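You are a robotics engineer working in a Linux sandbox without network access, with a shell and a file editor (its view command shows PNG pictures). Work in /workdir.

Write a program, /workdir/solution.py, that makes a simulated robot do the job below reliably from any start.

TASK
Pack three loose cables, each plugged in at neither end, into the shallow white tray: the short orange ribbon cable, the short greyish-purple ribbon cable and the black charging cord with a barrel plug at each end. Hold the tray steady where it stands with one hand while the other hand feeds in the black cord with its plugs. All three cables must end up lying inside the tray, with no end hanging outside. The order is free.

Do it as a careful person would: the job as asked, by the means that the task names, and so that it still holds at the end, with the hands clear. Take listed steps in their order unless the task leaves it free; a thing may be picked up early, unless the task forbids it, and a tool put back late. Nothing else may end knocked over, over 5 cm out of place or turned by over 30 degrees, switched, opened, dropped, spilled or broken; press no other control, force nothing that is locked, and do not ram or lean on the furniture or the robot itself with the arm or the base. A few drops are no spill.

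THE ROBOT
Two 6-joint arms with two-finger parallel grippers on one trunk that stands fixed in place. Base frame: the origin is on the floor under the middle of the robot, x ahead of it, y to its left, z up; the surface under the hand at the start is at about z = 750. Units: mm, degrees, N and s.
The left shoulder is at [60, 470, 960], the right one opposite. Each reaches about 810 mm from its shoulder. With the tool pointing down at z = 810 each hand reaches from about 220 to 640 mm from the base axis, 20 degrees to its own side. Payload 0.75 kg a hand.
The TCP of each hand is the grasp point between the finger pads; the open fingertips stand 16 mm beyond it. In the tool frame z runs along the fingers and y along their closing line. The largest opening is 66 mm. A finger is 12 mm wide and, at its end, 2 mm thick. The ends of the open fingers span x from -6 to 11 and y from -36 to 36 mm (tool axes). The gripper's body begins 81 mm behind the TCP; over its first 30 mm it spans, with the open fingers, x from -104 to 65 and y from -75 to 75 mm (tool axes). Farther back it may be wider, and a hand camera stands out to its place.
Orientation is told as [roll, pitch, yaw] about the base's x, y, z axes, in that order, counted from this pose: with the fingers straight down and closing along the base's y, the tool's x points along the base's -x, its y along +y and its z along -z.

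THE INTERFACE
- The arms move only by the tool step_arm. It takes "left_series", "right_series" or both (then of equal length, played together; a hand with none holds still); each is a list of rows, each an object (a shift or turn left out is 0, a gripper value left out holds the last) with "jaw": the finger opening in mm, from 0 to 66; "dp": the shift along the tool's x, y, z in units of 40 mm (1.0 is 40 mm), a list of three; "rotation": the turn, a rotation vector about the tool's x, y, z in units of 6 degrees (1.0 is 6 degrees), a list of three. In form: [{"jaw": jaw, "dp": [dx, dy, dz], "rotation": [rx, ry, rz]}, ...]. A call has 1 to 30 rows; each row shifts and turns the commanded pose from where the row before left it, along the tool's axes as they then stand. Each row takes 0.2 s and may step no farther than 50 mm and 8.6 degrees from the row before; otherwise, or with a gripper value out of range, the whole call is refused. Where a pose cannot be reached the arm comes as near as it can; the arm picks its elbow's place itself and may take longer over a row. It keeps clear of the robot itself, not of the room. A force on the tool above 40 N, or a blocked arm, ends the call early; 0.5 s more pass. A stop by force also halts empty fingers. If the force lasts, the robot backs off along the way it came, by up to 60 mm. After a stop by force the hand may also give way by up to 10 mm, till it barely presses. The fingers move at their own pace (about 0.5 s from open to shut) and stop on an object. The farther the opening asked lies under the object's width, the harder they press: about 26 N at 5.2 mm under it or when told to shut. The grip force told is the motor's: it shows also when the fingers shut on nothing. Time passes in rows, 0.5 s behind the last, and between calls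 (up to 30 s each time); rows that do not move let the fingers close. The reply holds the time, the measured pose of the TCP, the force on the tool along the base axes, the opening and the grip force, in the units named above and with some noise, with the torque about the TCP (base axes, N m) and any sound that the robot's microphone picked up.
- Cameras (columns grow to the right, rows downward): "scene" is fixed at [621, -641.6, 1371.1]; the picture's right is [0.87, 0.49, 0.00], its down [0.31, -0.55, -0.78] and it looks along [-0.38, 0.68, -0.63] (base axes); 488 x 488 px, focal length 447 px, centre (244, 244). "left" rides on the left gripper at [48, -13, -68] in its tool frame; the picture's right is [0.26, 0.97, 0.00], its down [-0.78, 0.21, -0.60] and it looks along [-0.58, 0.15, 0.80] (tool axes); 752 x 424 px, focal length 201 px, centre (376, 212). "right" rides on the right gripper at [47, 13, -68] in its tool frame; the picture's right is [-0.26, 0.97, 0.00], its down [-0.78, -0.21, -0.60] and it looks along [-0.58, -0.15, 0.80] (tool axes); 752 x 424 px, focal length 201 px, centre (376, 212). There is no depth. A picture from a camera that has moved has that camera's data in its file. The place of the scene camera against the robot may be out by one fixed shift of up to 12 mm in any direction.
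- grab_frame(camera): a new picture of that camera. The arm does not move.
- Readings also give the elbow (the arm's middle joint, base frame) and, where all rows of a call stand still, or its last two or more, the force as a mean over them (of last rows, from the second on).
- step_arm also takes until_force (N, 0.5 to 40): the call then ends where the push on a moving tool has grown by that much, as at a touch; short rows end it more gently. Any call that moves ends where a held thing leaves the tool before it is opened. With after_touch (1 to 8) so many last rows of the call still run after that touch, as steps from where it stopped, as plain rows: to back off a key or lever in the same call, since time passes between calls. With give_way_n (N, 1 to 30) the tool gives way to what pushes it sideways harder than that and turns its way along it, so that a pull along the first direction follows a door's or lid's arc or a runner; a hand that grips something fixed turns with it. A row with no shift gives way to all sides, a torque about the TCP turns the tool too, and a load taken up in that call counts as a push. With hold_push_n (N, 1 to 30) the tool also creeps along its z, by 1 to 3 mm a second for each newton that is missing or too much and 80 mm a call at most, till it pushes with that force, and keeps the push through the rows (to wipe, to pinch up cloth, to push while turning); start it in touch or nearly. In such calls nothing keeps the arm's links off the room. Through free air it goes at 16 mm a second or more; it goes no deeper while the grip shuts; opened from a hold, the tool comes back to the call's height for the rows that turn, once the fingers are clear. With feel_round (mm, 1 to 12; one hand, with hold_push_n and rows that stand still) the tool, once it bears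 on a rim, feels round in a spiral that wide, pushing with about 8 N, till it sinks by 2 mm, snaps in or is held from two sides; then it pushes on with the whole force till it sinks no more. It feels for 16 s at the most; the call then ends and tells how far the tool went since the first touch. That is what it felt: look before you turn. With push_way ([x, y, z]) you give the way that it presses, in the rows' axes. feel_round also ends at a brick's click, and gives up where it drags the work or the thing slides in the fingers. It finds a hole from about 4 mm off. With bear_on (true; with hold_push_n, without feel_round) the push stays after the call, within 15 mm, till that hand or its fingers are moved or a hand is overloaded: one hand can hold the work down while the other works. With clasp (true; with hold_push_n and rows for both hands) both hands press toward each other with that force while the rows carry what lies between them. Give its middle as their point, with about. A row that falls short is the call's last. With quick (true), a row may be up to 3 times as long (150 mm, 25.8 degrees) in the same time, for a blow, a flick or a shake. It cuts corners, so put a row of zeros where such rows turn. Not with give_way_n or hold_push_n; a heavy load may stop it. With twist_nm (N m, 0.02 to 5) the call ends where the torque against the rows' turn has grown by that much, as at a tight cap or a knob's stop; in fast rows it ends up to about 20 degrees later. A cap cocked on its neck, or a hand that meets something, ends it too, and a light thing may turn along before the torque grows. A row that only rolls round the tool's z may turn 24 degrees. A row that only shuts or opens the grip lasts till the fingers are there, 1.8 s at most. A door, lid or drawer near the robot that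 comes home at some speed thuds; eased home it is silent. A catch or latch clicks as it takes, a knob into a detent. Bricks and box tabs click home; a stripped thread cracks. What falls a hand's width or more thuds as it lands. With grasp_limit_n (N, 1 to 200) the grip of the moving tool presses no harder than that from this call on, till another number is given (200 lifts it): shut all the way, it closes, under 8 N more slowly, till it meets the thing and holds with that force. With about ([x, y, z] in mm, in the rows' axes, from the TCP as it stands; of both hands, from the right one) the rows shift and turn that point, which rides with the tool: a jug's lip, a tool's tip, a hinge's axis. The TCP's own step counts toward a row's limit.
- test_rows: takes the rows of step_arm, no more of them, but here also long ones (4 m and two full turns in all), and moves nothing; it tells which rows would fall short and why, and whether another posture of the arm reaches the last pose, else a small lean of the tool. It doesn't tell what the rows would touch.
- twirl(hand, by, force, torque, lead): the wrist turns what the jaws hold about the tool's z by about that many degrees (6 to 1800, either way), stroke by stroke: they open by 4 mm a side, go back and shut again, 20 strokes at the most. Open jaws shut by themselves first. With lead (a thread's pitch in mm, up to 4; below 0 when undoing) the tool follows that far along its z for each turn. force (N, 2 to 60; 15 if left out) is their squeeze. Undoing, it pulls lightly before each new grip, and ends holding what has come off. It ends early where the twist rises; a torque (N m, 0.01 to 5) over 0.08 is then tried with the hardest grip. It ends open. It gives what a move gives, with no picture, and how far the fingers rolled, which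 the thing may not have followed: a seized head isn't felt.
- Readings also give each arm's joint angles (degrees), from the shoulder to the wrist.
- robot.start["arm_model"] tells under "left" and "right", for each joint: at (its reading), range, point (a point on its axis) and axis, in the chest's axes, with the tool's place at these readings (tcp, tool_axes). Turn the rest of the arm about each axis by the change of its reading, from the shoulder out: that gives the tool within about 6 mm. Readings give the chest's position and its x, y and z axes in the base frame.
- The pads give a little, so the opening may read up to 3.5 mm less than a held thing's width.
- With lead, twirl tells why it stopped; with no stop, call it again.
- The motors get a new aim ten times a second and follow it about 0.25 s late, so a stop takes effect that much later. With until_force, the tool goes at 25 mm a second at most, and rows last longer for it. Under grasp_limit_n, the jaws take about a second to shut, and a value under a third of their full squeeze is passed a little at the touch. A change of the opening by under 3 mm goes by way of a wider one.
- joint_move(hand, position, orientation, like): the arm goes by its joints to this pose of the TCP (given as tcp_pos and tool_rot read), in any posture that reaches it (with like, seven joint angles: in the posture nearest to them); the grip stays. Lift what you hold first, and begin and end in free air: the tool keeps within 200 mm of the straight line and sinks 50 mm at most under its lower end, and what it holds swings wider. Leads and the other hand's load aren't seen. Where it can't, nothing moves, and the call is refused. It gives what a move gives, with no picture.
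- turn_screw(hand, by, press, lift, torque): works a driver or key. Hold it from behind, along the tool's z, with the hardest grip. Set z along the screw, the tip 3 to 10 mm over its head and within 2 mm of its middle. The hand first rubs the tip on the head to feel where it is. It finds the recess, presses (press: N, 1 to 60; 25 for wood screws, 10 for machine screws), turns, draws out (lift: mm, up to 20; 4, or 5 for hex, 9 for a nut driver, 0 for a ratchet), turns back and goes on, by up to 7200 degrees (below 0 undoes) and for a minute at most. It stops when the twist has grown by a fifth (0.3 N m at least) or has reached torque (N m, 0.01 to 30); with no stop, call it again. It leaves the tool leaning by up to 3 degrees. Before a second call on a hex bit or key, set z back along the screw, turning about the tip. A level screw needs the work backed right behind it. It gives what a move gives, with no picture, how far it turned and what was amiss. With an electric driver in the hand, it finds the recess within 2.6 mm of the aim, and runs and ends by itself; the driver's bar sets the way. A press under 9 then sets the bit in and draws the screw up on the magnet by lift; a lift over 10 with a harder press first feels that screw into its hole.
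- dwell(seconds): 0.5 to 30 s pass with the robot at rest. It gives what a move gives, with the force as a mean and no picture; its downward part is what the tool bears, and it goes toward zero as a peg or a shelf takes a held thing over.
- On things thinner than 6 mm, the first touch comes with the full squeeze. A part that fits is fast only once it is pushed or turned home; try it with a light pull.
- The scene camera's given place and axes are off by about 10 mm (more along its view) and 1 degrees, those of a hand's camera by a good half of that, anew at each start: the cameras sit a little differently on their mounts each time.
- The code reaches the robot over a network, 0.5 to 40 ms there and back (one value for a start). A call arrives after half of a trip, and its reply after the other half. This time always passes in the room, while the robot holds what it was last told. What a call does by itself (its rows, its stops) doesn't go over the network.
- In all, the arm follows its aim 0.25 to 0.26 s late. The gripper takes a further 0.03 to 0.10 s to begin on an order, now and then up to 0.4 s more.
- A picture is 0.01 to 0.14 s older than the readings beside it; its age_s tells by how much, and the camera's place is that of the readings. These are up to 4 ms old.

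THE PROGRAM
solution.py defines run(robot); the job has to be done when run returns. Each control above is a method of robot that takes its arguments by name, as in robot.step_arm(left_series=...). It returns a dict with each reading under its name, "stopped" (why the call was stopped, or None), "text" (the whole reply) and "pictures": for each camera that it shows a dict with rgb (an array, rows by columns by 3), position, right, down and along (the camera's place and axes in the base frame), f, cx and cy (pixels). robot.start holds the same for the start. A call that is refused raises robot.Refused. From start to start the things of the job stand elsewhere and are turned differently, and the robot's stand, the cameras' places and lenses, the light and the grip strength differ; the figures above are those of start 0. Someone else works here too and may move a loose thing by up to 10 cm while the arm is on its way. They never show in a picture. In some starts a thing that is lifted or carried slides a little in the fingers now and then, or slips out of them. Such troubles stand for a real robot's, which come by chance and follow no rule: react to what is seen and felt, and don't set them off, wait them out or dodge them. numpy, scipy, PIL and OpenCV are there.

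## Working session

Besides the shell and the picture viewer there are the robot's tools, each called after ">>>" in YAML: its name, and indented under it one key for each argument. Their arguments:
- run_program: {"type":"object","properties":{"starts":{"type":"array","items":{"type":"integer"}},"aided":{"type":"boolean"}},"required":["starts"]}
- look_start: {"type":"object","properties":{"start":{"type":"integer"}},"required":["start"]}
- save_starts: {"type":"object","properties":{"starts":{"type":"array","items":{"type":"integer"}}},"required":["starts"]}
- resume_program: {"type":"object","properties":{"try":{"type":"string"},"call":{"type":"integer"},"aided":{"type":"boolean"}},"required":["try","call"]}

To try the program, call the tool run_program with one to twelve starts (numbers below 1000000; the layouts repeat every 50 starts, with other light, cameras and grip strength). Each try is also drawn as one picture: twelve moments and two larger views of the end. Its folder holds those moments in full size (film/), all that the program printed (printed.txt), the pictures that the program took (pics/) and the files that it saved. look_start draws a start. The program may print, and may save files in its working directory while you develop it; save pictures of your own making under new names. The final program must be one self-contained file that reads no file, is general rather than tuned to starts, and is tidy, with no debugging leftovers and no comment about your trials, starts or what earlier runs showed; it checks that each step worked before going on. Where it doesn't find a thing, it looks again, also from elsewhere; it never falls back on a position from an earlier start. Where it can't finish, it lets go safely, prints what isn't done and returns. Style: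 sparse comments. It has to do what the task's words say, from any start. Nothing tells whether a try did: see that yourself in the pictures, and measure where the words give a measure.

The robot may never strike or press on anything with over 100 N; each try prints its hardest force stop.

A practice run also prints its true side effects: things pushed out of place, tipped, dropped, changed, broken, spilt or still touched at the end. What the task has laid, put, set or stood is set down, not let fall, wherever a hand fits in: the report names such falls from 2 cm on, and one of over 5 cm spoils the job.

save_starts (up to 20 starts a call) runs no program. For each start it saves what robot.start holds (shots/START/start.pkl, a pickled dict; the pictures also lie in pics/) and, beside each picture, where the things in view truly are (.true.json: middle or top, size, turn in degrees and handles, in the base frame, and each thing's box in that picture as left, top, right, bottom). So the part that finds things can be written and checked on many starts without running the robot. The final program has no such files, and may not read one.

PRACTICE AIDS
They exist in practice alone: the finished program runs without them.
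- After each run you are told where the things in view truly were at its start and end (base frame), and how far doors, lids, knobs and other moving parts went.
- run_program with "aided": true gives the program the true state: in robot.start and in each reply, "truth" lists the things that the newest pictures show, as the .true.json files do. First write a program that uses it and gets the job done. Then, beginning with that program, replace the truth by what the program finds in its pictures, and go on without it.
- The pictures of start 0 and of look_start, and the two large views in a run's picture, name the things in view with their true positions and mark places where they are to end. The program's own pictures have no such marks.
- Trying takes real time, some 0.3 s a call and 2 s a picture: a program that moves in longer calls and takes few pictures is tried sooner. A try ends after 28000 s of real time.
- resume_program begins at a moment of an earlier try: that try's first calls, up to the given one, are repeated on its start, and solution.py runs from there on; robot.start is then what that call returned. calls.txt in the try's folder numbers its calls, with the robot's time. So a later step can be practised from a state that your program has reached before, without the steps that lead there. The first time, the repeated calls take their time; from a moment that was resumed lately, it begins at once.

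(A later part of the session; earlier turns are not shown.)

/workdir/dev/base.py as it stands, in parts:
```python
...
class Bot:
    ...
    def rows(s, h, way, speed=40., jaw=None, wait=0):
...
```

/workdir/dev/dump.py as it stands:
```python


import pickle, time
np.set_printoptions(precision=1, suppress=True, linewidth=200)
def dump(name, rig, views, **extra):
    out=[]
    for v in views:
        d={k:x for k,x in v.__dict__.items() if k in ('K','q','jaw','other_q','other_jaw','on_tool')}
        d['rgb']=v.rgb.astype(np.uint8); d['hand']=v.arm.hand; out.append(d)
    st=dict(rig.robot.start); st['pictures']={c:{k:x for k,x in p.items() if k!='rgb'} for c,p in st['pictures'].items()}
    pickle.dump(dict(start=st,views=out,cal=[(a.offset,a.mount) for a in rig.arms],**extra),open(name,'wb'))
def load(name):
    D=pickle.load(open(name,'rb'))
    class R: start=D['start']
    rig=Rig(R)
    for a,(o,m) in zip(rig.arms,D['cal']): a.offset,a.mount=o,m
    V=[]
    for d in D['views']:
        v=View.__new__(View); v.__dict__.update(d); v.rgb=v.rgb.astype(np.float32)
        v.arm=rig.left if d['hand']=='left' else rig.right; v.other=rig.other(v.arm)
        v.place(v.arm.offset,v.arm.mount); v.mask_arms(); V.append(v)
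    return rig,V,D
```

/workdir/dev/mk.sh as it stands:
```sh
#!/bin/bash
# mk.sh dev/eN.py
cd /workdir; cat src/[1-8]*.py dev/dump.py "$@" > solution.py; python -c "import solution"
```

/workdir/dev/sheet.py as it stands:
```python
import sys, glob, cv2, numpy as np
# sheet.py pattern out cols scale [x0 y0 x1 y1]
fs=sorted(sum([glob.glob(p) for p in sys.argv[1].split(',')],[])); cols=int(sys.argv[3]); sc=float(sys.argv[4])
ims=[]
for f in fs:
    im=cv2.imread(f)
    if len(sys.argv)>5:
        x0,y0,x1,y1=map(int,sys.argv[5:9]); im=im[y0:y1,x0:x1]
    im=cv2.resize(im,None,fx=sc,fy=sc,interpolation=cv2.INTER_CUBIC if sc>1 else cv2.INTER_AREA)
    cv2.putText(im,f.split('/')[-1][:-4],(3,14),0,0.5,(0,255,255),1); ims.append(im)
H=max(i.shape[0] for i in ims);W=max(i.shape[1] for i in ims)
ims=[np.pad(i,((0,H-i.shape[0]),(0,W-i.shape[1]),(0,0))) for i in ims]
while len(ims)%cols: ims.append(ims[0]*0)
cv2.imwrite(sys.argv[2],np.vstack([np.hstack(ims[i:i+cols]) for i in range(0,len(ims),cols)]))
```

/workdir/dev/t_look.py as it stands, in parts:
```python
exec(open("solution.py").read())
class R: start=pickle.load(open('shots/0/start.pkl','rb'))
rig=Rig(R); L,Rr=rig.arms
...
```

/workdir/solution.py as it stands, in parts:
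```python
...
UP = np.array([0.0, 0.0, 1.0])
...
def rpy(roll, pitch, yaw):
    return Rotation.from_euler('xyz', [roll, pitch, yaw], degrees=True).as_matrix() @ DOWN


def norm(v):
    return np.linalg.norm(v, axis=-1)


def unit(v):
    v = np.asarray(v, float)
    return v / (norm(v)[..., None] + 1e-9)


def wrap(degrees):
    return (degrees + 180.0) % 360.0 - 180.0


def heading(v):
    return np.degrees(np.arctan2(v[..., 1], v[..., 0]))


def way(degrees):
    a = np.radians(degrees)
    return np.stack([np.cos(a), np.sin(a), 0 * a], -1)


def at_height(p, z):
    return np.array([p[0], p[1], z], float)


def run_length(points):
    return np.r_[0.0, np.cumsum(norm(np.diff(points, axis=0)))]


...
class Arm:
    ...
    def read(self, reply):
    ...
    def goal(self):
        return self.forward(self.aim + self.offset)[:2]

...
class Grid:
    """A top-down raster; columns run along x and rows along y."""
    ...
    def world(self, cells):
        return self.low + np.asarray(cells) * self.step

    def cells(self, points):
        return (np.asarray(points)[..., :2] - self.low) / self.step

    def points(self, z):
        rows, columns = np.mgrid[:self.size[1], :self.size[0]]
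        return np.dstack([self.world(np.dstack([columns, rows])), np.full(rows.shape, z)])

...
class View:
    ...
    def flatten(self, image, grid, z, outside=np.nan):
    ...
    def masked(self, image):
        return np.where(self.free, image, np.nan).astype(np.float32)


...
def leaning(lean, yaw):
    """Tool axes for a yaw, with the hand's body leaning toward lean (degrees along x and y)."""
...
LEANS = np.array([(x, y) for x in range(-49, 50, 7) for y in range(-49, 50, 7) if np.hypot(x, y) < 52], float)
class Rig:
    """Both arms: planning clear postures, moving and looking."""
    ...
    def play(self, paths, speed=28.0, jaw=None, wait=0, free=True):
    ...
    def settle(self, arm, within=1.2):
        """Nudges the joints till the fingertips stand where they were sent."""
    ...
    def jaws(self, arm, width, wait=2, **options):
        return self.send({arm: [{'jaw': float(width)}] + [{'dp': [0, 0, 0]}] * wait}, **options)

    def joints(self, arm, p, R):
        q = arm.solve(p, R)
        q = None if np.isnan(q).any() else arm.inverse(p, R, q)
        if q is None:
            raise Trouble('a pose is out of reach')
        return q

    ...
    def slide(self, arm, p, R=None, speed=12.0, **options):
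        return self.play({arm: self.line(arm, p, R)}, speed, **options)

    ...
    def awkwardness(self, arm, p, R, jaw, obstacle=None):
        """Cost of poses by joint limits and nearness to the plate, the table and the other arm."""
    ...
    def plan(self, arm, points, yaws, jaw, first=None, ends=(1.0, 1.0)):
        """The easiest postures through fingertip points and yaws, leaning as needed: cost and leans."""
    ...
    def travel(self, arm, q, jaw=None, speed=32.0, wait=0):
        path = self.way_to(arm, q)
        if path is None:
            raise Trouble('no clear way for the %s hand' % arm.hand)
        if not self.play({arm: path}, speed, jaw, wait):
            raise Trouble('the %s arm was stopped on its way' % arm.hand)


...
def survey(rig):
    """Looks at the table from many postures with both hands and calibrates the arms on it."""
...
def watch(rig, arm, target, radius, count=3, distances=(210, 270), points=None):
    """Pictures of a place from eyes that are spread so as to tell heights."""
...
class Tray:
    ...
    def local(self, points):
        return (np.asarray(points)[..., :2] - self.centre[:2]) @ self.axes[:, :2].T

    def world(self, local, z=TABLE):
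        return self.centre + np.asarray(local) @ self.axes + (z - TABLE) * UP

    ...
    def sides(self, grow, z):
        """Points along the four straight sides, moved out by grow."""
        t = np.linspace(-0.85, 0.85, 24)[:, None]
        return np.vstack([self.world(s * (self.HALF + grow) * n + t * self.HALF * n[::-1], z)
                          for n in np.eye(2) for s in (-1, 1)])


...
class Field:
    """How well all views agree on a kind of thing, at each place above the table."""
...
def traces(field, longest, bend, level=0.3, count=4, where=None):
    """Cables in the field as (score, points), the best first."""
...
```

View /workdir/v/s2.png

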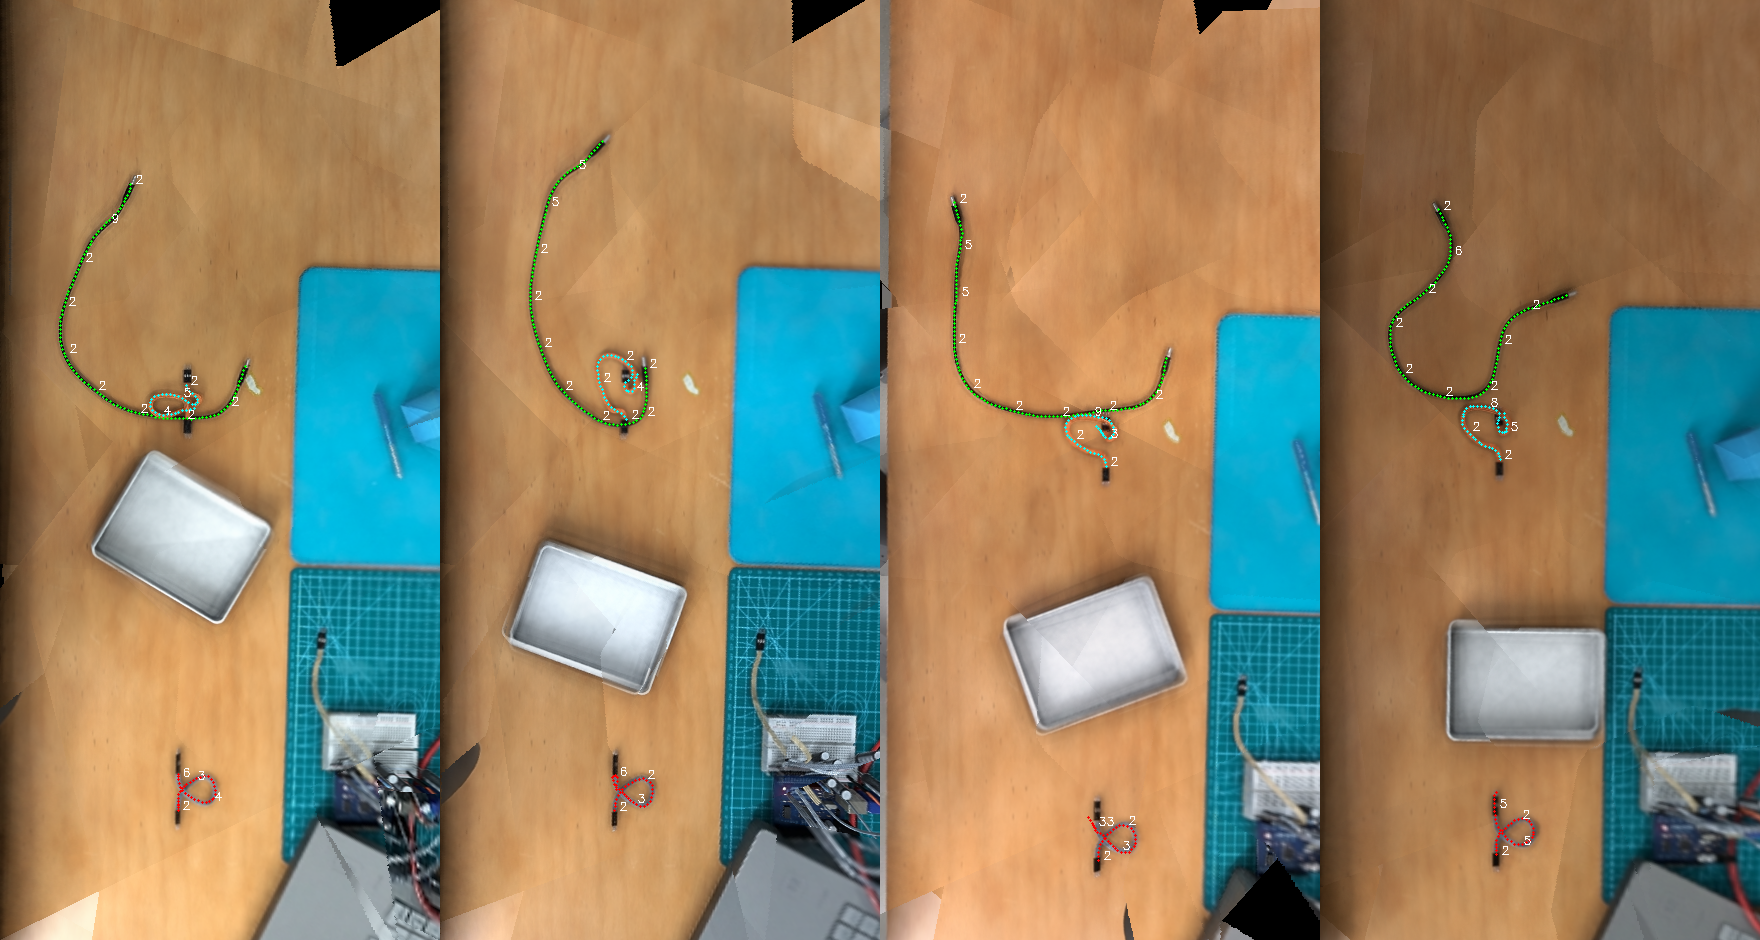

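```bash
cd /workdir
cat > src/60_carry.py <<'E'


def glide(*marks):
    """Points and headings in small steps through marks of (point, heading)."""
    marks = np.array([np.r_[p, h] for p, h in marks])
    steps = [marks[:1]]
    for a, b in zip(marks[:-1], marks[1:]):
        n = int(max(norm(b[:3] - a[:3]) / 22, abs(b[3] - a[3]) / 18)) + 1
        steps.append(a + np.linspace(0, 1, n + 1)[1:, None] * (b - a))
    steps = np.vstack(steps)
    return steps[:, :3], steps[:, 3]


class Carry:
    """A way to pinch a cable at the first mark and take it along the others."""

    def __init__(self, rig, arm, marks, jaw=16.0):
        self.rig, self.arm, self.jaw = rig, arm, jaw
        self.points, headings = glide(*marks)
        plans = [rig.plan(arm, self.points, headings + flip, jaw) + (headings + flip,) for flip in (0, 180)]
        self.cost, self.leans, self.yaws = min(plans, key=lambda plan: plan[0])

    def pose(self, i):
        """The fingertips' pose, raised by as much as a leaning finger's corner dips."""
        R = leaning(self.leans[i], self.yaws[i])
        return self.points[i] + UP * max(3 * R[2, 0], -8 * R[2, 0]), R

    def hover(self):
        p, R = self.pose(0)
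        self.rig.travel(self.arm, self.rig.joints(self.arm, p - 50 * R[:, 2], R), jaw=self.jaw)

    def sink(self, p):
        """Brings the fingertips down to p against the joints' friction."""
        rig, arm = self.rig, self.arm
        for _ in range(4):
            left = arm.pose()[0][2] - p[2]
            if left < 0.8 or arm.goal()[0][2] < p[2] - 7:
                break
            if not rig.slide(arm, arm.goal()[0] - UP * min(left + 0.5, 3), speed=4, free=False):
                return False
        return arm.pose()[0][2] - p[2] < 3

    def pinch(self):
        rig, arm = self.rig, self.arm
        p, R = self.pose(0)
        if not (rig.slide(arm, p - 12 * R[:, 2]) and rig.settle(arm) and rig.slide(arm, p, speed=5, free=False)
                and self.sink(p) and rig.jaws(arm, 0)):
            return False
        self.held = arm.width
        return self.held > 0.7

    def take(self, speed=11.0):
        rig, arm = self.rig, self.arm
        path = [rig.joints(arm, *self.pose(i)) for i in range(1, len(self.points))]
        return rig.play({arm: path}, speed, free=False) and self.sink(self.pose(-1)[0])

    def let_go(self):
        rig, arm = self.rig, self.arm
        rig.jaws(arm, max(13.0, arm.width + 8))
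        p, R = arm.goal()
        back = unit(UP - 2 * R[:, 2])
        rig.slide(arm, p + 14 * back, speed=7)
        rig.slide(arm, p + 60 * back, speed=16)
E
cat >> dev/dump.py <<'E'
import os
def quick_start(robot):
    n=int(os.getcwd().split('start')[-1].split('_')[0]); f=f'/workdir/cal/{n}.pkl'
    rig=Rig(robot)
    if not os.path.exists(f): dump(f,rig,survey(rig))
    r2,V,D=load(f)
    for a,(o,m) in zip(rig.arms,D['cal']): a.offset,a.mount=o,m
    return n,rig,V[:16]
def mosaic(V,g,z=753):
    st=0;W=0
    for v in V:
        f=np.dstack([v.flatten(v.masked(v.rgb[...,k]),g,z) for k in range(3)])
        d=g.points(z)-v.eye; w=((-d[...,2]/norm(d))**6/norm(d)**2*np.isfinite(f[...,0]))**3
        st=st+np.nan_to_num(f)*w[...,None];W=W+w
    return np.ascontiguousarray((st/(W[...,None]+1e-40))[:,:,::-1].astype(np.uint8))
COUNT=[0]
def show(V,c,r,paths=(),tray=None,text='',marks=None,z=756):
    g=Grid(np.array(c[:2])-r,np.array(c[:2])+r,r/200); im=mosaic(V,g,z)
    def px(p): x,y=g.cells(p); return int(round(399-y)),int(round(399-x))
    im=np.ascontiguousarray(im[:400,:400].transpose(1,0,2)[::-1,::-1])
    if tray is not None:
        for p in tray.sides(-2.5,750): cv2.circle(im,px(p),0,(255,0,255),-1)
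    for P,col in zip(paths,((0,255,0),(255,255,0),(0,0,255))):
        if P is None: continue
        for p in P[::2]: cv2.circle(im,px(p),1,col,-1)
        for p in P[::10]: cv2.putText(im,'%d'%(p[2]-750),(px(p)[0]+5,px(p)[1]),0,0.4,(0,255,255),1)
    if marks is not None:
        for p,h in zip(*marks): cv2.arrowedLine(im,px(p),px(p+8*way(h)),(255,0,0),1,tipLength=0.3)
    cv2.putText(im,text,(3,392),0,0.45,(255,255,255),1)
    cv2.imwrite('m%02d.png'%COUNT[0],im); COUNT[0]+=1
E
mkdir -p cal; for n in 0 1 5 7 15 16 19 28; do cp runs/009_start$n/views.pkl cal/$n.pkl; done
cat > dev/e8.py <<'E'
def cord_at(rig,arm,c,r):
    V=watch(rig,arm,c,r,distances=(240,300))
    F=Field(V,darkness,c[:2]-r-70,c[:2]+r+70,1.5,60); P=traces(F,480,24,0.25,2)[0][1]
    show(V,c,r+50,[P],text='%d'%run_length(P)[-1]); return P
def plug(P): return at_height(P[2]*.5+P[3]*.5,750.5), heading(P[0]-P[5])
def run(robot):
    n,rig,V=quick_start(robot); L,R=rig.arms
    rig.travel(L,rig.joints(L,np.array([330,380,950.]),rpy(0,0,-20)))
    P=traces(Field(V,darkness,(180,-520),(640,200),2.0,20),480,20,0.22,2)[0][1]
    c=np.array([340,-200,750.])
    if norm(P[0]-c)>norm(P[-1]-c): P=P[::-1]
    for k in range(3):
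        p,h=plug(P)
        s=np.sign(wrap(np.diff(heading(np.diff(P[:40][::-3],axis=0)))).sum())
        q=c if k==0 else p
        best=None
        for tot in (330,300,270,240,210,180):
            m=[(p,h),(at_height(p,757),h),(at_height(q,757),h+s*20),(at_height(q,757),h+s*tot),(at_height(q,751),h+s*tot)]
            C=Carry(rig,R,m)
            if np.isfinite(C.cost): break
        print(k,s,tot,C.cost)
        C.hover(); print(C.pinch(),R.width,R.pose()[0]-p); print(C.take(),R.width,R.pose()[0]); robot.grab_frame(camera='scene'); C.let_go()
        P=cord_at(rig,R,c,150 if k==0 else 110)
        if norm(P[0]-q)>norm(P[-1]-q): P=P[::-1]
E
dev/mk.sh dev/e8.py
```

```text
(no output)
```

>>> run_program:
  starts: [0,2]
  aided: true

```text
start 0: the program ran to its end; ended at 167 s after 75 calls; force stops 1, the hardest at 40 N; side effects: none; picture: runs/010_start0/film.png
truly, at the start (base frame, mm): rainbow jumper ribbon middle [347.0, -19.0, 753.0]; cube tray middle [331.0, 127.0, 760.0], turned -70.0 degrees; purple jumper ribbon middle [369.0, 387.0, 754.0]; barrel plug middle [439.0, -182.0, 753.0], turned 162.0 degrees; barrel plug middle [397.0, -354.0, 753.0], turned -45.0 degrees; rainbow ribbon connector middle [360.0, -29.0, 753.0], turned -91.0 degrees; white ribbon connector middle [496.0, 233.0, 753.0], turned -85.0 degrees; white jumper ribbon middle [498.0, 308.0, 771.0]; purple ribbon connector middle [353.0, 357.0, 754.0], turned -90.0 degrees; spare power lead middle [437.0, -263.0, 753.0]; rainbow ribbon plug middle [360.0, 23.0, 751.0], turned -129.0 degrees; navy ribbon plug middle [503.0, 361.0, 768.0], turned -89.0 degrees; violet ribbon plug middle [510.0, 356.0, 768.0], turned -89.0 degrees; white ribbon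 plug middle [521.0, 359.0, 768.0], turned -89.0 degrees; purple ribbon plug middle [353.0, 413.0, 754.0], turned 180.0 degrees; wired breadboard middle [541.0, 338.0, 756.0], turned -89.0 degrees
truly, at the end (base frame, mm): rainbow jumper ribbon middle [347.0, -19.0, 753.0]; cube tray middle [331.0, 127.0, 760.0], turned -70.0 degrees; purple jumper ribbon middle [369.0, 387.0, 754.0]; barrel plug middle [349.0, -176.0, 754.0], turned 115.0 degrees; barrel plug middle [401.0, -333.0, 753.0], turned 15.0 degrees; purple ribbon connector middle [353.0, 357.0, 754.0], turned -90.0 degrees; purple ribbon plug middle [353.0, 413.0, 754.0], turned 180.0 degrees; spare power lead middle [362.0, -284.0, 754.0]; white jumper ribbon middle [498.0, 308.0, 771.0]; four-way jumper plug middle [664.0, -239.0, 751.0], turned -90.0 degrees; grey jumper wire middle [564.0, 378.0, 792.0]; wired breadboard middle [541.0, 338.0, 756.0], turned -89.0 degrees; jumper pin middle [666.0, -174.0, 751.0], turned -101.0 degrees; controller board middle [546.0, 392.0, 760.0], turned 91.0 degrees; jumper pin middle [673.0, -189.0, 751.0], turned -86.0 degrees; navy jumper ribbon middle [580.0, 359.0, 792.0]
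0 1.0 330 10.111626161297231
True 4.9 [-0.7 -1.5 -0.6]
True 4.9 [ 345.  -193.6  755.7]
1 1.0 330 5.815978352711962
True 5.2 [6.9 2.5 1.1]
stopped: stopped in row 3 (right hand): the force on the tool passed its limit at 40 N (the readings are from after the stop); the commanded pose is now the measured one
False 5.2 [ 353.6 -190.7  754.3]
2 -1.0 330 2.4129177137555646
True 5.1 [2.1 4.7 1.6]
True 5.3 [ 356.  -191.3  750.7]

start 2: the program ran to its end; ended at 229 s after 99 calls; force stops 0; side effects: none; picture: runs/010_start2/film.png
truly, at the start (base frame, mm): rainbow jumper ribbon middle [446.0, -16.0, 756.0]; cube tray middle [363.0, 144.0, 760.0], turned 163.0 degrees; purple jumper ribbon middle [469.0, 387.0, 754.0]; barrel plug middle [581.0, -157.0, 753.0], turned -70.0 degrees; barrel plug middle [437.0, -337.0, 753.0], turned -61.0 degrees; spare power lead middle [451.0, -179.0, 753.0]; rainbow ribbon plug middle [460.0, 23.0, 751.0], turned 179.0 degrees; purple ribbon connector middle [453.0, 357.0, 754.0], turned -90.0 degrees; purple ribbon plug middle [453.0, 413.0, 754.0], turned 180.0 degrees; white ribbon connector middle [596.0, 234.0, 753.0], turned -85.0 degrees; white jumper ribbon middle [598.0, 309.0, 771.0]
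truly, at the end (base frame, mm): rainbow jumper ribbon middle [446.0, -16.0, 756.0]; cube tray middle [363.0, 144.0, 760.0], turned 163.0 degrees; purple jumper ribbon middle [469.0, 387.0, 754.0]; barrel plug middle [547.0, -150.0, 753.0], turned -50.0 degrees; barrel plug middle [331.0, -181.0, 755.0], turned -170.0 degrees; spare power lead middle [404.0, -147.0, 754.0]; purple ribbon connector middle [453.0, 357.0, 754.0], turned -90.0 degrees; purple ribbon plug middle [453.0, 413.0, 754.0], turned 180.0 degrees; rainbow ribbon plug middle [460.0, 23.0, 751.0], turned 179.0 degrees; navy ribbon plug middle [603.0, 361.0, 768.0], turned -89.0 degrees; white jumper ribbon middle [598.0, 309.0, 771.0]; violet ribbon plug middle [610.0, 356.0, 768.0], turned -89.0 degrees; mini screwdriver middle [660.0, 31.0, 756.0], turned -106.0 degrees; white ribbon plug middle [621.0, 359.0, 768.0], turned -89.0 degrees; four-way jumper plug middle [764.0, -239.0, 751.0], turned -90.0 degrees; near silicone mat middle [668.0, 13.0, 752.0], turned -88.0 degrees
0 1.0 330 5.649371398973838
True 4.8 [ 2.9 -0.3 -0.5]
True 5.3 [ 343.5 -194.4  752.7]
1 1.0 330 1.2282528050449542
True 5.2 [ 3.6 -0.   1.5]
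True 5.1 [ 341.4 -189.5  751.9]
2 1.0 330 8.108604199796355
False 15.8 [3.5 2.6 5.1]
True 16.0 [ 451.1 -148.6  750.2]
```

```bash
cd /workdir; python dev/sheet.py 'runs/010_start0/m0*.png,runs/010_start2/m0*.png' v/s.png 3 1.3; cat runs/010_start0/calls.txt | cut -c1-150 | head -80
```

```text
1 2.8 s step_arm
2 8.3 s step_arm
3 10.0 s step_arm
4 10.9 s step_arm
5 12.5 s step_arm
6 13.8 s step_arm
7 20.5 s step_arm
8 27.0 s step_arm
9 32.5 s step_arm
10 33.6 s step_arm
11 34.8 s step_arm
12 35.9 s step_arm
13 35.9 s grab_frame
14 37.6 s step_arm
15 39.1 s step_arm
16 40.7 s step_arm
17 45.3 s step_arm
18 45.4 s grab_frame
19 50.8 s step_arm
20 50.8 s grab_frame
21 54.1 s step_arm
22 54.1 s grab_frame
23 63.6 s step_arm
24 66.2 s step_arm
25 67.9 s step_arm
26 68.8 s step_arm
27 69.7 s step_arm
28 70.6 s step_arm
29 71.5 s step_arm
30 72.4 s step_arm
31 73.9 s step_arm
32 75.0 s step_arm
33 76.2 s step_arm
34 77.3 s step_arm
35 78.4 s step_arm
36 79.7 s step_arm
37 86.4 s step_arm
38 92.9 s step_arm
39 97.6 s step_arm
40 98.8 s step_arm
41 99.9 s step_arm
42 101.3 s step_arm
43 101.3 s grab_frame
44 103.0 s step_arm
45 104.5 s step_arm
46 106.1 s step_arm
47 109.3 s step_arm
48 109.4 s grab_frame
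49 113.5 s step_arm
50 113.6 s grab_frame
51 116.5 s step_arm
52 116.5 s grab_frame
53 123.1 s step_arm
54 124.8 s step_arm
55 125.8 s step_arm
56 127.3 s step_arm
57 128.4 s step_arm
58 129.5 s step_arm
59 130.6 s step_arm
60 131.9 s step_arm
61 138.7 s step_arm
62 145.2 s step_arm
63 149.9 s step_arm
64 151.0 s step_arm
65 152.1 s step_arm
66 152.1 s grab_frame
67 154.1 s step_arm
68 155.6 s step_arm
69 157.2 s step_arm
70 159.6 s step_arm
71 159.6 s grab_frame
72 163.8 s step_arm
73 163.8 s grab_frame
74 167.0 s step_arm
75 167.0 s grab_frame
```

View /workdir/v/s.png

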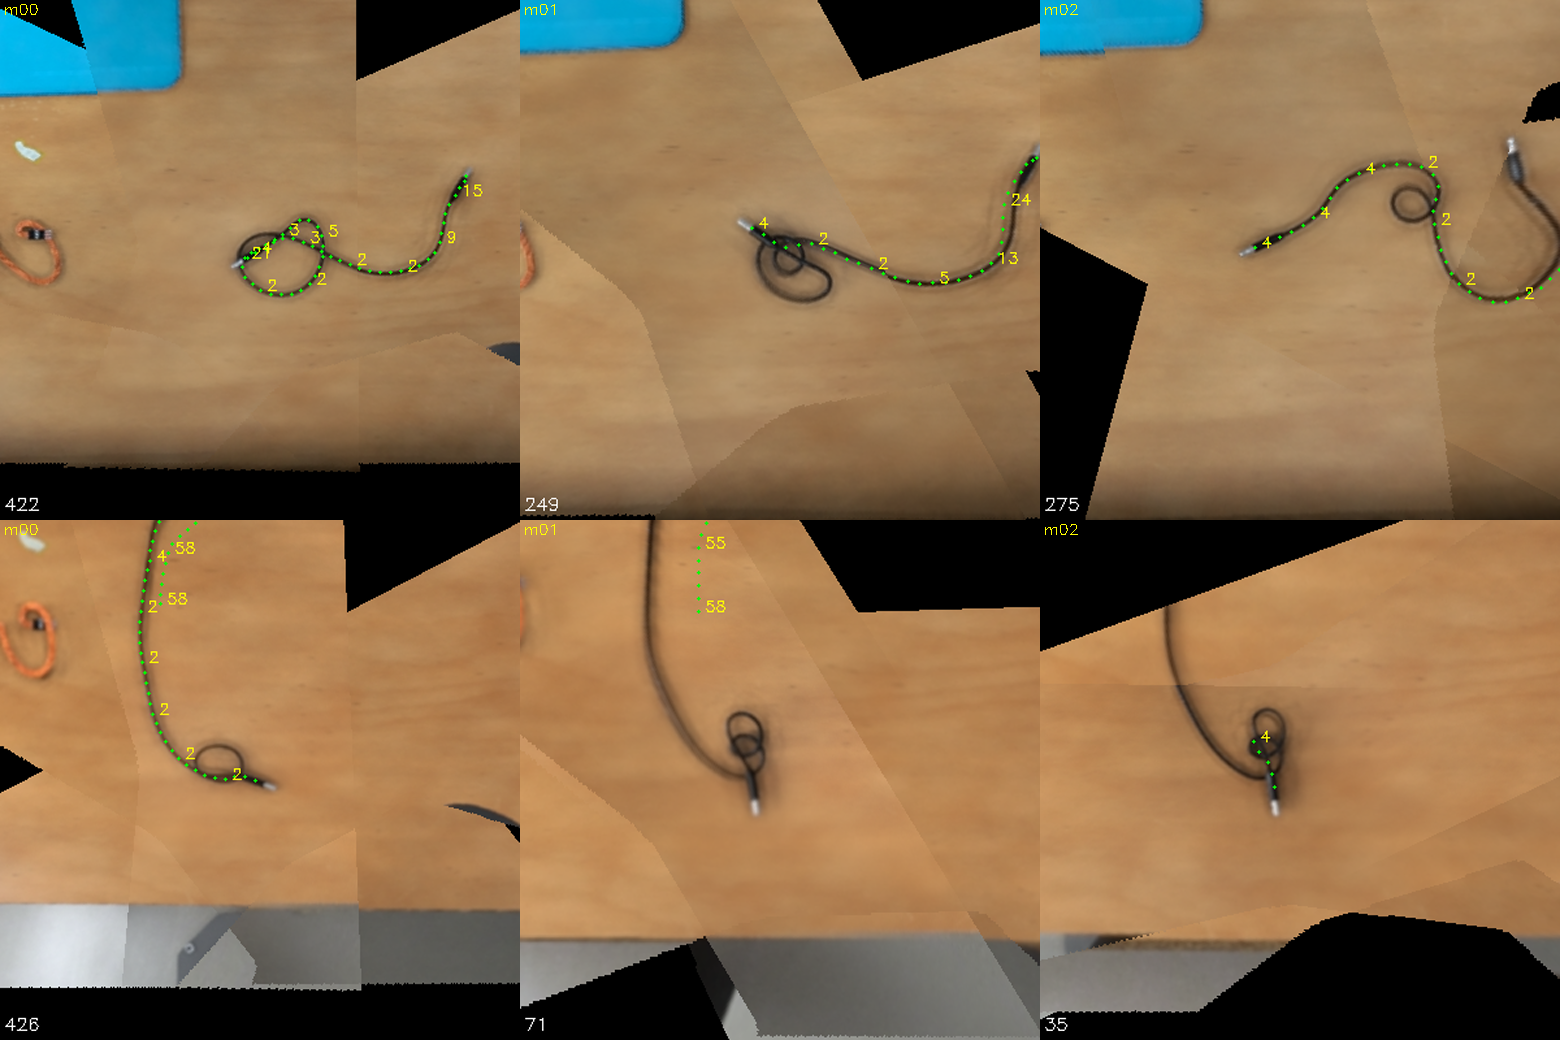

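```bash
cd /workdir
cat > src/65_hold.py <<'E'


def rim_grips(tray):
    """Places on the rim with their outward headings: along the walls, and across the corners."""
    grips = []
    for normal in np.vstack([np.eye(2), -np.eye(2)]):
        along = np.array([-normal[1], normal[0]])
        half = abs(along @ tray.HALF)
        for t in np.linspace(-half + 20, half - 20, int(half / 10)):
            grips.append((normal * (tray.HALF - tray.WALL / 2) + t * along, heading(normal)))
        corner = normal + along
        grips.append((corner * (tray.HALF - 0.3 * tray.ROUND - 0.7 * tray.WALL), heading(corner)))
    return [(tray.world(place, tray.RIM), out + tray.yaw) for place, out in grips]


def hold_poses(rig, tray):
    """Postures in which the right hand pinches the rim, leaning along it: (cost, point, axes, joints)."""
    arm, poses = rig.right, []
    nothing = (np.full((1, 3), 9e3), np.zeros(1))
    for place, out in rim_grips(tray):
        for tilt in range(-56, 57, 4):
            for yaw in (out + 90, out - 90):
                R = leaning(tilt * way(out + 90)[:2], yaw)
                poses.append((place - 7 * UP, R))
    p, R = map(np.array, zip(*poses))
    q, cost = rig.awkwardness(arm, p, R, 10, nothing)
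    return [(cost[i], p[i], R[i], q[i]) for i in np.argsort(cost) if np.isfinite(cost[i])]


def room_left(rig, q, points):
    """How awkward these points are for the left hand, at all yaws, beside the right hand at q."""
    obstacle = rig.obstacle(rig.left, q)
    leans, yaws = LEANS[::3], np.arange(0, 360, 45)
    R = leaning(np.tile(leans, (len(yaws), 1)), np.repeat(yaws, len(leans)))
    cost = np.array([rig.awkwardness(rig.left, p, R, 14, obstacle)[1] for p in points])
    return (cost.reshape(len(points), len(yaws), -1) + (norm(leans) / 35) ** 2).min(2).clip(max=6)
E
dev/mk.sh dev/e8.py; cat > dev/t_hold.py <<'E'
exec(open("solution.py").read())
import json,glob
class R: start=pickle.load(open('shots/0/start.pkl','rb'))
rig=Rig(R); rig.right.width=4
ims=[]
for n in range(30):
    for f in glob.glob(f'shots/{n}/pics/*.true.json')+glob.glob(f'shots/{n}/*.true.json'):
        d=json.load(open(f)); d=d if isinstance(d,list) else d.get('things',d)
        for t in d:
            if 'tray' in t['name']: T=t
    tray=Tray(*T['centre'][:2],T['yaw']); t0=time.time()
    H=hold_poses(rig,tray)
    if not H: print(n,'none',tray.centre); continue
    pts=tray.world([(0,0),(45,25),(45,-25),(-45,25),(-45,-25)],755)
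    seen={};S=[]
    for c,p,Rm,q in H:
        key=(tuple(np.round(p)),tuple(np.round(Rm[:,1])),round(Rm[2,2]*4))
        if key in seen or len(S)>=40: continue
        seen[key]=1; rm=room_left(rig,q,pts); S.append((0.5*c+rm.mean(),c,rm,p,Rm,q))
    s,c,rm,p,Rm,q=min(S,key=lambda s:s[0])
    print(n,len(H),'%.2f'%c,rm.mean(1),tray.local(p),'tilt %.0f'%np.degrees(np.arccos(-Rm[2,2])),'lean to %.0f'%heading(-Rm[:,2]),'stub down' if Rm[2,0]<0 else 'stub up',np.degrees(q).round(),'%.1fs'%(time.time()-t0))
    if n in (0,1,3,4,5,6,7,14,15,16,21,23):
        g=Grid((160,-280),(620,520),20); P=g.points(751).reshape(-1,3); rm=room_left(rig,q,P)
        val=np.minimum(rm[:,:4],rm[:,4:]).max(1).reshape(g.size[::-1]); ok=(rm<6).mean(1).reshape(g.size[::-1])
        im=cv2.resize(np.dstack([ok*255,(6-val)*42,0*ok]).astype(np.uint8),None,fx=10,fy=10,interpolation=0)
        for x in tray.sides(0,750): cv2.circle(im,tuple((g.cells(x)*10+5).astype(int)),1,(0,0,255),-1)
        b=rig.obstacle(rig.left,q)
        for x,r in zip(*b):
            if x[2]<900: cv2.circle(im,tuple((g.cells(x)*10+5).astype(int)),int(r/2),(0,140,255),1)
        im=np.ascontiguousarray(im.transpose(1,0,2)[::-1,::-1]); cv2.putText(im,str(n),(5,15),0,0.5,(255,255,255)); ims.append(im)
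cv2.imwrite('v/s.png',np.vstack([np.hstack(ims[i:i+4]) for i in range(0,len(ims)//4*4,4)]))
E
python dev/t_hold.py
```

```text
0 313 0.03 [0.2 0.6 2.2 0.1 0.1] [ 55.  -53.8] tilt 52 lean to -70 stub down [  51.   49.   87.   79.   43. -121.] 8.0s
1 9 0.47 [1.  4.2 3.3 0.3 0.8] [70.9 50.8] tilt 40 lean to -120 stub down [ 67.  59.  57. -12.  24.  16.] 0.5s
2 117 0.48 [0.3 0.3 0.1 2.3 0.3] [-73.8  35. ] tilt 52 lean to -107 stub down [  52.   54.   77.   91.   17. -105.] 6.3s
3 219 0.30 [0.3 0.2 0.4 0.3 2.1] [-73.8 -35. ] tilt 52 lean to -99 stub down [  57.   47.   92.  114.   20. -130.] 7.8s
4 470 0.01 [0.4 2.2 0.3 0.5 0.3] [73.8 35. ] tilt 52 lean to -92 stub down [  49.   42.  103.  107.   31. -136.] 5.7s
5 99 0.03 [1.  1.  3.1 0.2 0.8] [ 73.7 -35. ] tilt 32 lean to -130 stub down [ 63.  49.  74. -16.  26.  25.] 5.5s
6 202 0.04 [0.5 0.5 0.1 2.  3.2] [-55.  -53.8] tilt 52 lean to -85 stub down [  55.   49.   86.   91.   30. -118.] 6.7s
7 55 1.08 [1.8 6.  2.7 0.9 0.3] [55.  53.7] tilt 4 lean to -161 stub up [  73.   63.   40.   -3.   75. -125.] 3.6s
8 243 0.02 [0.3 0.3 2.1 0.1 0.3] [ 73.8 -35. ] tilt 52 lean to -144 stub down [ 72.  47.  91. -98.  28. 123.] 7.6s
9 181 0.11 [0.4 1.6 2.4 0.2 0.1] [ 70.8 -50.8] tilt 52 lean to -68 stub down [  52.   52.   80.   74.   45. -115.] 6.9s
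10 140 0.86 [0.4 0.3 2.3 0.1 0.3] [ 73.8 -35. ] tilt 52 lean to -84 stub down [ 49.  64.  53.  63.  40. -89.] 7.6s
11 448 0.03 [0.7 3.1 0.8 0.8 0.3] [73.8 35. ] tilt 32 lean to -93 stub up [ 58.  41.  90.  39.  25. 119.] 7.6s
12 144 0.28 [0.8 1.5 0.3 2.4 0.3] [-70.9  50.8] tilt 52 lean to -176 stub down [ 74.  56.  71. -66.  54. 112.] 8.2s
13 224 0.02 [0.3 0.1 0.2 0.3 2.1] [-73.7 -35. ] tilt 52 lean to -82 stub down [  57.   48.   89.   92.   31. -121.] 7.6s
14 368 0.05 [0.3 0.1 0.2 0.7 2.4] [-73.8 -35. ] tilt 52 lean to -48 stub down [  48.   50.   85.   64.   61. -126.] 7.5s
15 272 0.23 [0.3 0.1 0.2 0.3 2.2] [-73.8 -35. ] tilt 52 lean to -59 stub down [  49.   55.   73.   66.   55. -114.] 6.2s
16 34 0.42 [0.4 2.2 0.4 0.2 0.1] [73.8 35. ] tilt 52 lean to -71 stub down [  60.   59.   65.   70.   39. -100.] 2.2s
17 220 0.69 [0.2 0.2 0.1 2.  0.4] [-55.   53.7] tilt 56 lean to -76 stub down [  57.   47.   96.  101.   38. -134.] 7.2s
18 153 0.11 [0.3 0.5 2.1 0.1 0.1] [ 55.  -53.8] tilt 52 lean to -76 stub down [  55.   52.   79.   79.   37. -112.] 7.3s
19 none [395. 253. 750.]
20 284 0.02 [0.3 2.1 0.3 0.3 0.1] [73.8 35. ] tilt 52 lean to -87 stub down [  54.   47.   92.   96.   30. -123.] 6.3s
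21 38 0.51 [0.4 0.2 0.1 2.2 0.6] [-55.   53.7] tilt 52 lean to -67 stub down [  59.   60.   62.   67.   44. -100.] 2.7s
22 79 0.02 [1.3 0.6 2.8 0.7 2.4] [ 70.8 -50.9] tilt 40 lean to -156 stub down [ 72.  49.  79. -55.  36.  89.] 3.3s
23 2 0.95 [0.2 2.2 0.6 0.1 0.1] [55.  53.8] tilt 52 lean to -136 stub down [ 72.  65.  51. -58.  26.  73.] 0.3s
24 117 0.54 [0.3 0.1 0.2 0.6 2.2] [-73.7 -35. ] tilt 52 lean to -53 stub down [  56.   60.   62.   63.   57. -107.] 6.5s
25 79 0.21 [0.3 1.6 2.4 0.1 0.1] [ 70.8 -50.9] tilt 52 lean to -74 stub down [  60.   55.   74.   76.   36. -106.] 4.7s
26 183 0.13 [0.4 2.8 1.3 0.1 0.2] [55.  53.7] tilt 52 lean to -84 stub down [  53.   53.   79.   81.   33. -110.] 6.8s
27 41 0.34 [0.6 2.7 2.3 0.1 0.1] [70.8 50.8] tilt 44 lean to -162 stub down [ 76.  58.  63. -54.  47.  92.] 3.1s
28 none [380. 288. 750.]
29 84 0.27 [0.3 0.1 0.1 0.9 2.7] [-55.  -53.8] tilt 52 lean to -95 stub down [  57.   54.   76.   85.   22. -103.] 6.2s
```

View /workdir/v/s.png

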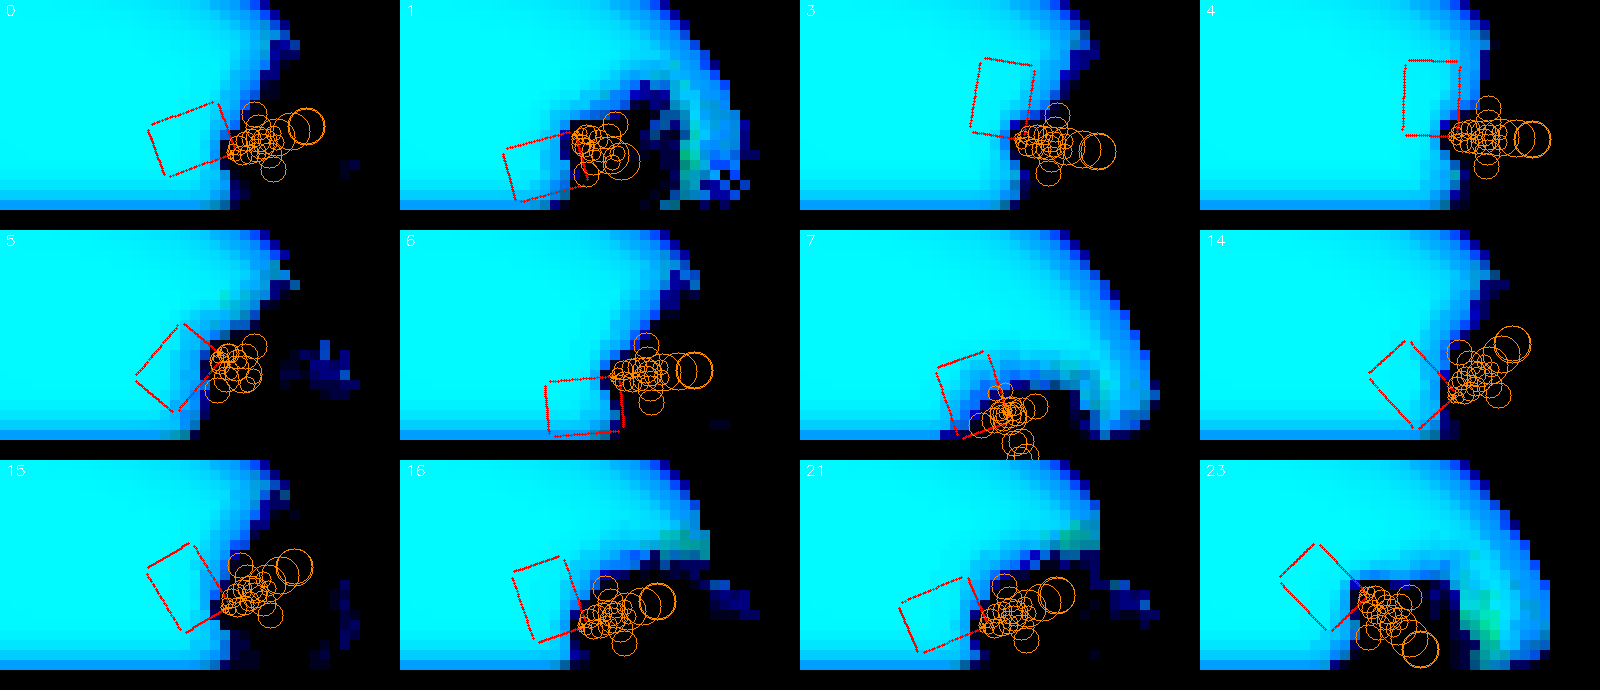

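```bash
cd /workdir
cat >> dev/dump.py <<'E'
_send=Rig.send
def _logged(self,rows,**o):
    ok=_send(self,rows,**o)
    with open('moves.txt','a') as f:
        for a in rows:
            p=a.pose()[0]; g=a.goal()[0]
            print(a.hand[0],len(rows[a]),'goal',g,'err',p-g,'qerr',np.degrees(a.q-a.aim),'push',np.degrees(a.push),'F',a.force,'w',a.width,'' if ok else 'STOP',file=f)
    return ok
Rig.send=_logged
E
cat > dev/e9.py <<'E'
def run(robot):
    n,rig,V=quick_start(robot); L,R=rig.arms
    rig.travel(R,rig.joints(R,np.array([330,-330,950.]),rpy(0,0,20)))
    for p,h in (((260,330),20),((300,520),100),((430,-60),50),((230,250),90),((420,260),-30)):
        p=at_height(p,750.5)
        C=Carry(rig,L,[(p,h),(p+UP*20,h),(p,h)])
        print(p,C.leans[0]); C.hover(); pp,Rm=C.pose(0)
        rig.slide(L,pp-12*Rm[:,2]); rig.settle(L); rig.slide(L,pp+UP*3,speed=5,free=False)
        for k in range(5): rig.slide(L,L.goal()[0]-UP*2,speed=4,free=False)
        rig.slide(L,pp+UP*14,speed=7); rig.slide(L,pp+UP*50)
E
dev/mk.sh dev/e9.py
```

```text
(no output)
```

>>> run_program:
  starts: [0]
  aided: true

```text
start 0: the program ran to its end; ended at 98 s after 66 calls; force stops 0; side effects: none; picture: runs/011_start0/film.png
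truly, at the start (base frame, mm): rainbow jumper ribbon middle [347.0, -19.0, 753.0]; cube tray middle [331.0, 127.0, 760.0], turned -70.0 degrees; purple jumper ribbon middle [369.0, 387.0, 754.0]; barrel plug middle [439.0, -182.0, 753.0], turned 162.0 degrees; barrel plug middle [397.0, -354.0, 753.0], turned -45.0 degrees; rainbow ribbon connector middle [360.0, -29.0, 753.0], turned -91.0 degrees; white ribbon connector middle [496.0, 233.0, 753.0], turned -85.0 degrees; white jumper ribbon middle [498.0, 308.0, 771.0]; purple ribbon connector middle [353.0, 357.0, 754.0], turned -90.0 degrees; spare power lead middle [437.0, -263.0, 753.0]; rainbow ribbon plug middle [360.0, 23.0, 751.0], turned -129.0 degrees; navy ribbon plug middle [503.0, 361.0, 768.0], turned -89.0 degrees; violet ribbon plug middle [510.0, 356.0, 768.0], turned -89.0 degrees; white ribbon plug middle [521.0, 359.0, 768.0], turned -89.0 degrees; purple ribbon plug middle [353.0, 413.0, 754.0], turned 180.0 degrees; wired breadboard middle [541.0, 338.0, 756.0], turned -89.0 degrees
truly, at the end (base frame, mm): rainbow jumper ribbon middle [347.0, -19.0, 753.0]; cube tray middle [331.0, 127.0, 760.0], turned -70.0 degrees; purple jumper ribbon middle [369.0, 387.0, 754.0]; barrel plug middle [439.0, -182.0, 753.0], turned 162.0 degrees; barrel plug middle [397.0, -354.0, 753.0], turned -45.0 degrees; white ribbon connector middle [496.0, 233.0, 753.0], turned -85.0 degrees; white jumper ribbon middle [498.0, 308.0, 771.0]; purple ribbon connector middle [353.0, 357.0, 754.0], turned -90.0 degrees; wired breadboard middle [541.0, 338.0, 756.0], turned -89.0 degrees; green craft mat middle [572.0, 314.0, 751.0], turned -89.0 degrees; purple ribbon plug middle [353.0, 413.0, 754.0], turned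 180.0 degrees; grey jumper wire middle [564.0, 378.0, 792.0]; tall capacitor middle [579.0, 354.0, 774.0], turned -89.0 degrees; navy jumper ribbon middle [580.0, 359.0, 792.0]; controller board middle [546.0, 392.0, 760.0], turned 91.0 degrees; violet jumper ribbon middle [593.0, 344.0, 784.0]
truly, parts that move: laptop space key slides from 0 (shut) to 1 (open) mm: -0 at the start, -0 to -0 on the way, -0 at the end; laptop altgr key slides from 0 (shut) to 1 (open) mm: -0 at the start, -0 to -0 on the way, -0 at the end; laptop left key slides from 0 (shut) to 1 (open) mm: -0 at the start, -0 to -0 on the way, -0 at the end; laptop down key slides from 0 (shut) to 1 (open) mm: -0 at the start, -0 to -0 on the way, -0 at the end; laptop alt key slides from 0 (shut) to 1 (open) mm: -0 at the start, -0 to -0 on the way, -0 at the end; laptop m key slides from 0 (shut) to 1 (open) mm: -0 at the start, -0 to -0 on the way, -0 at the end; laptop n key slides from 0 (shut) to 1 (open) mm: -0 at the start, -0 to -0 on the way, -0 at the end; laptop comma key slides from 0 (shut) to 1 (open) mm: -0 at the start, -0 to -0 on the way, -0 at the end
[260.  330.  750.5] [7. 0.]
[300.  520.  750.5] [0. 0.]
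[430.  -60.  750.5] [ 0. 21.]
[230.  250.  750.5] [21.  0.]
[420.  260.  750.5] [0. 0.]
```

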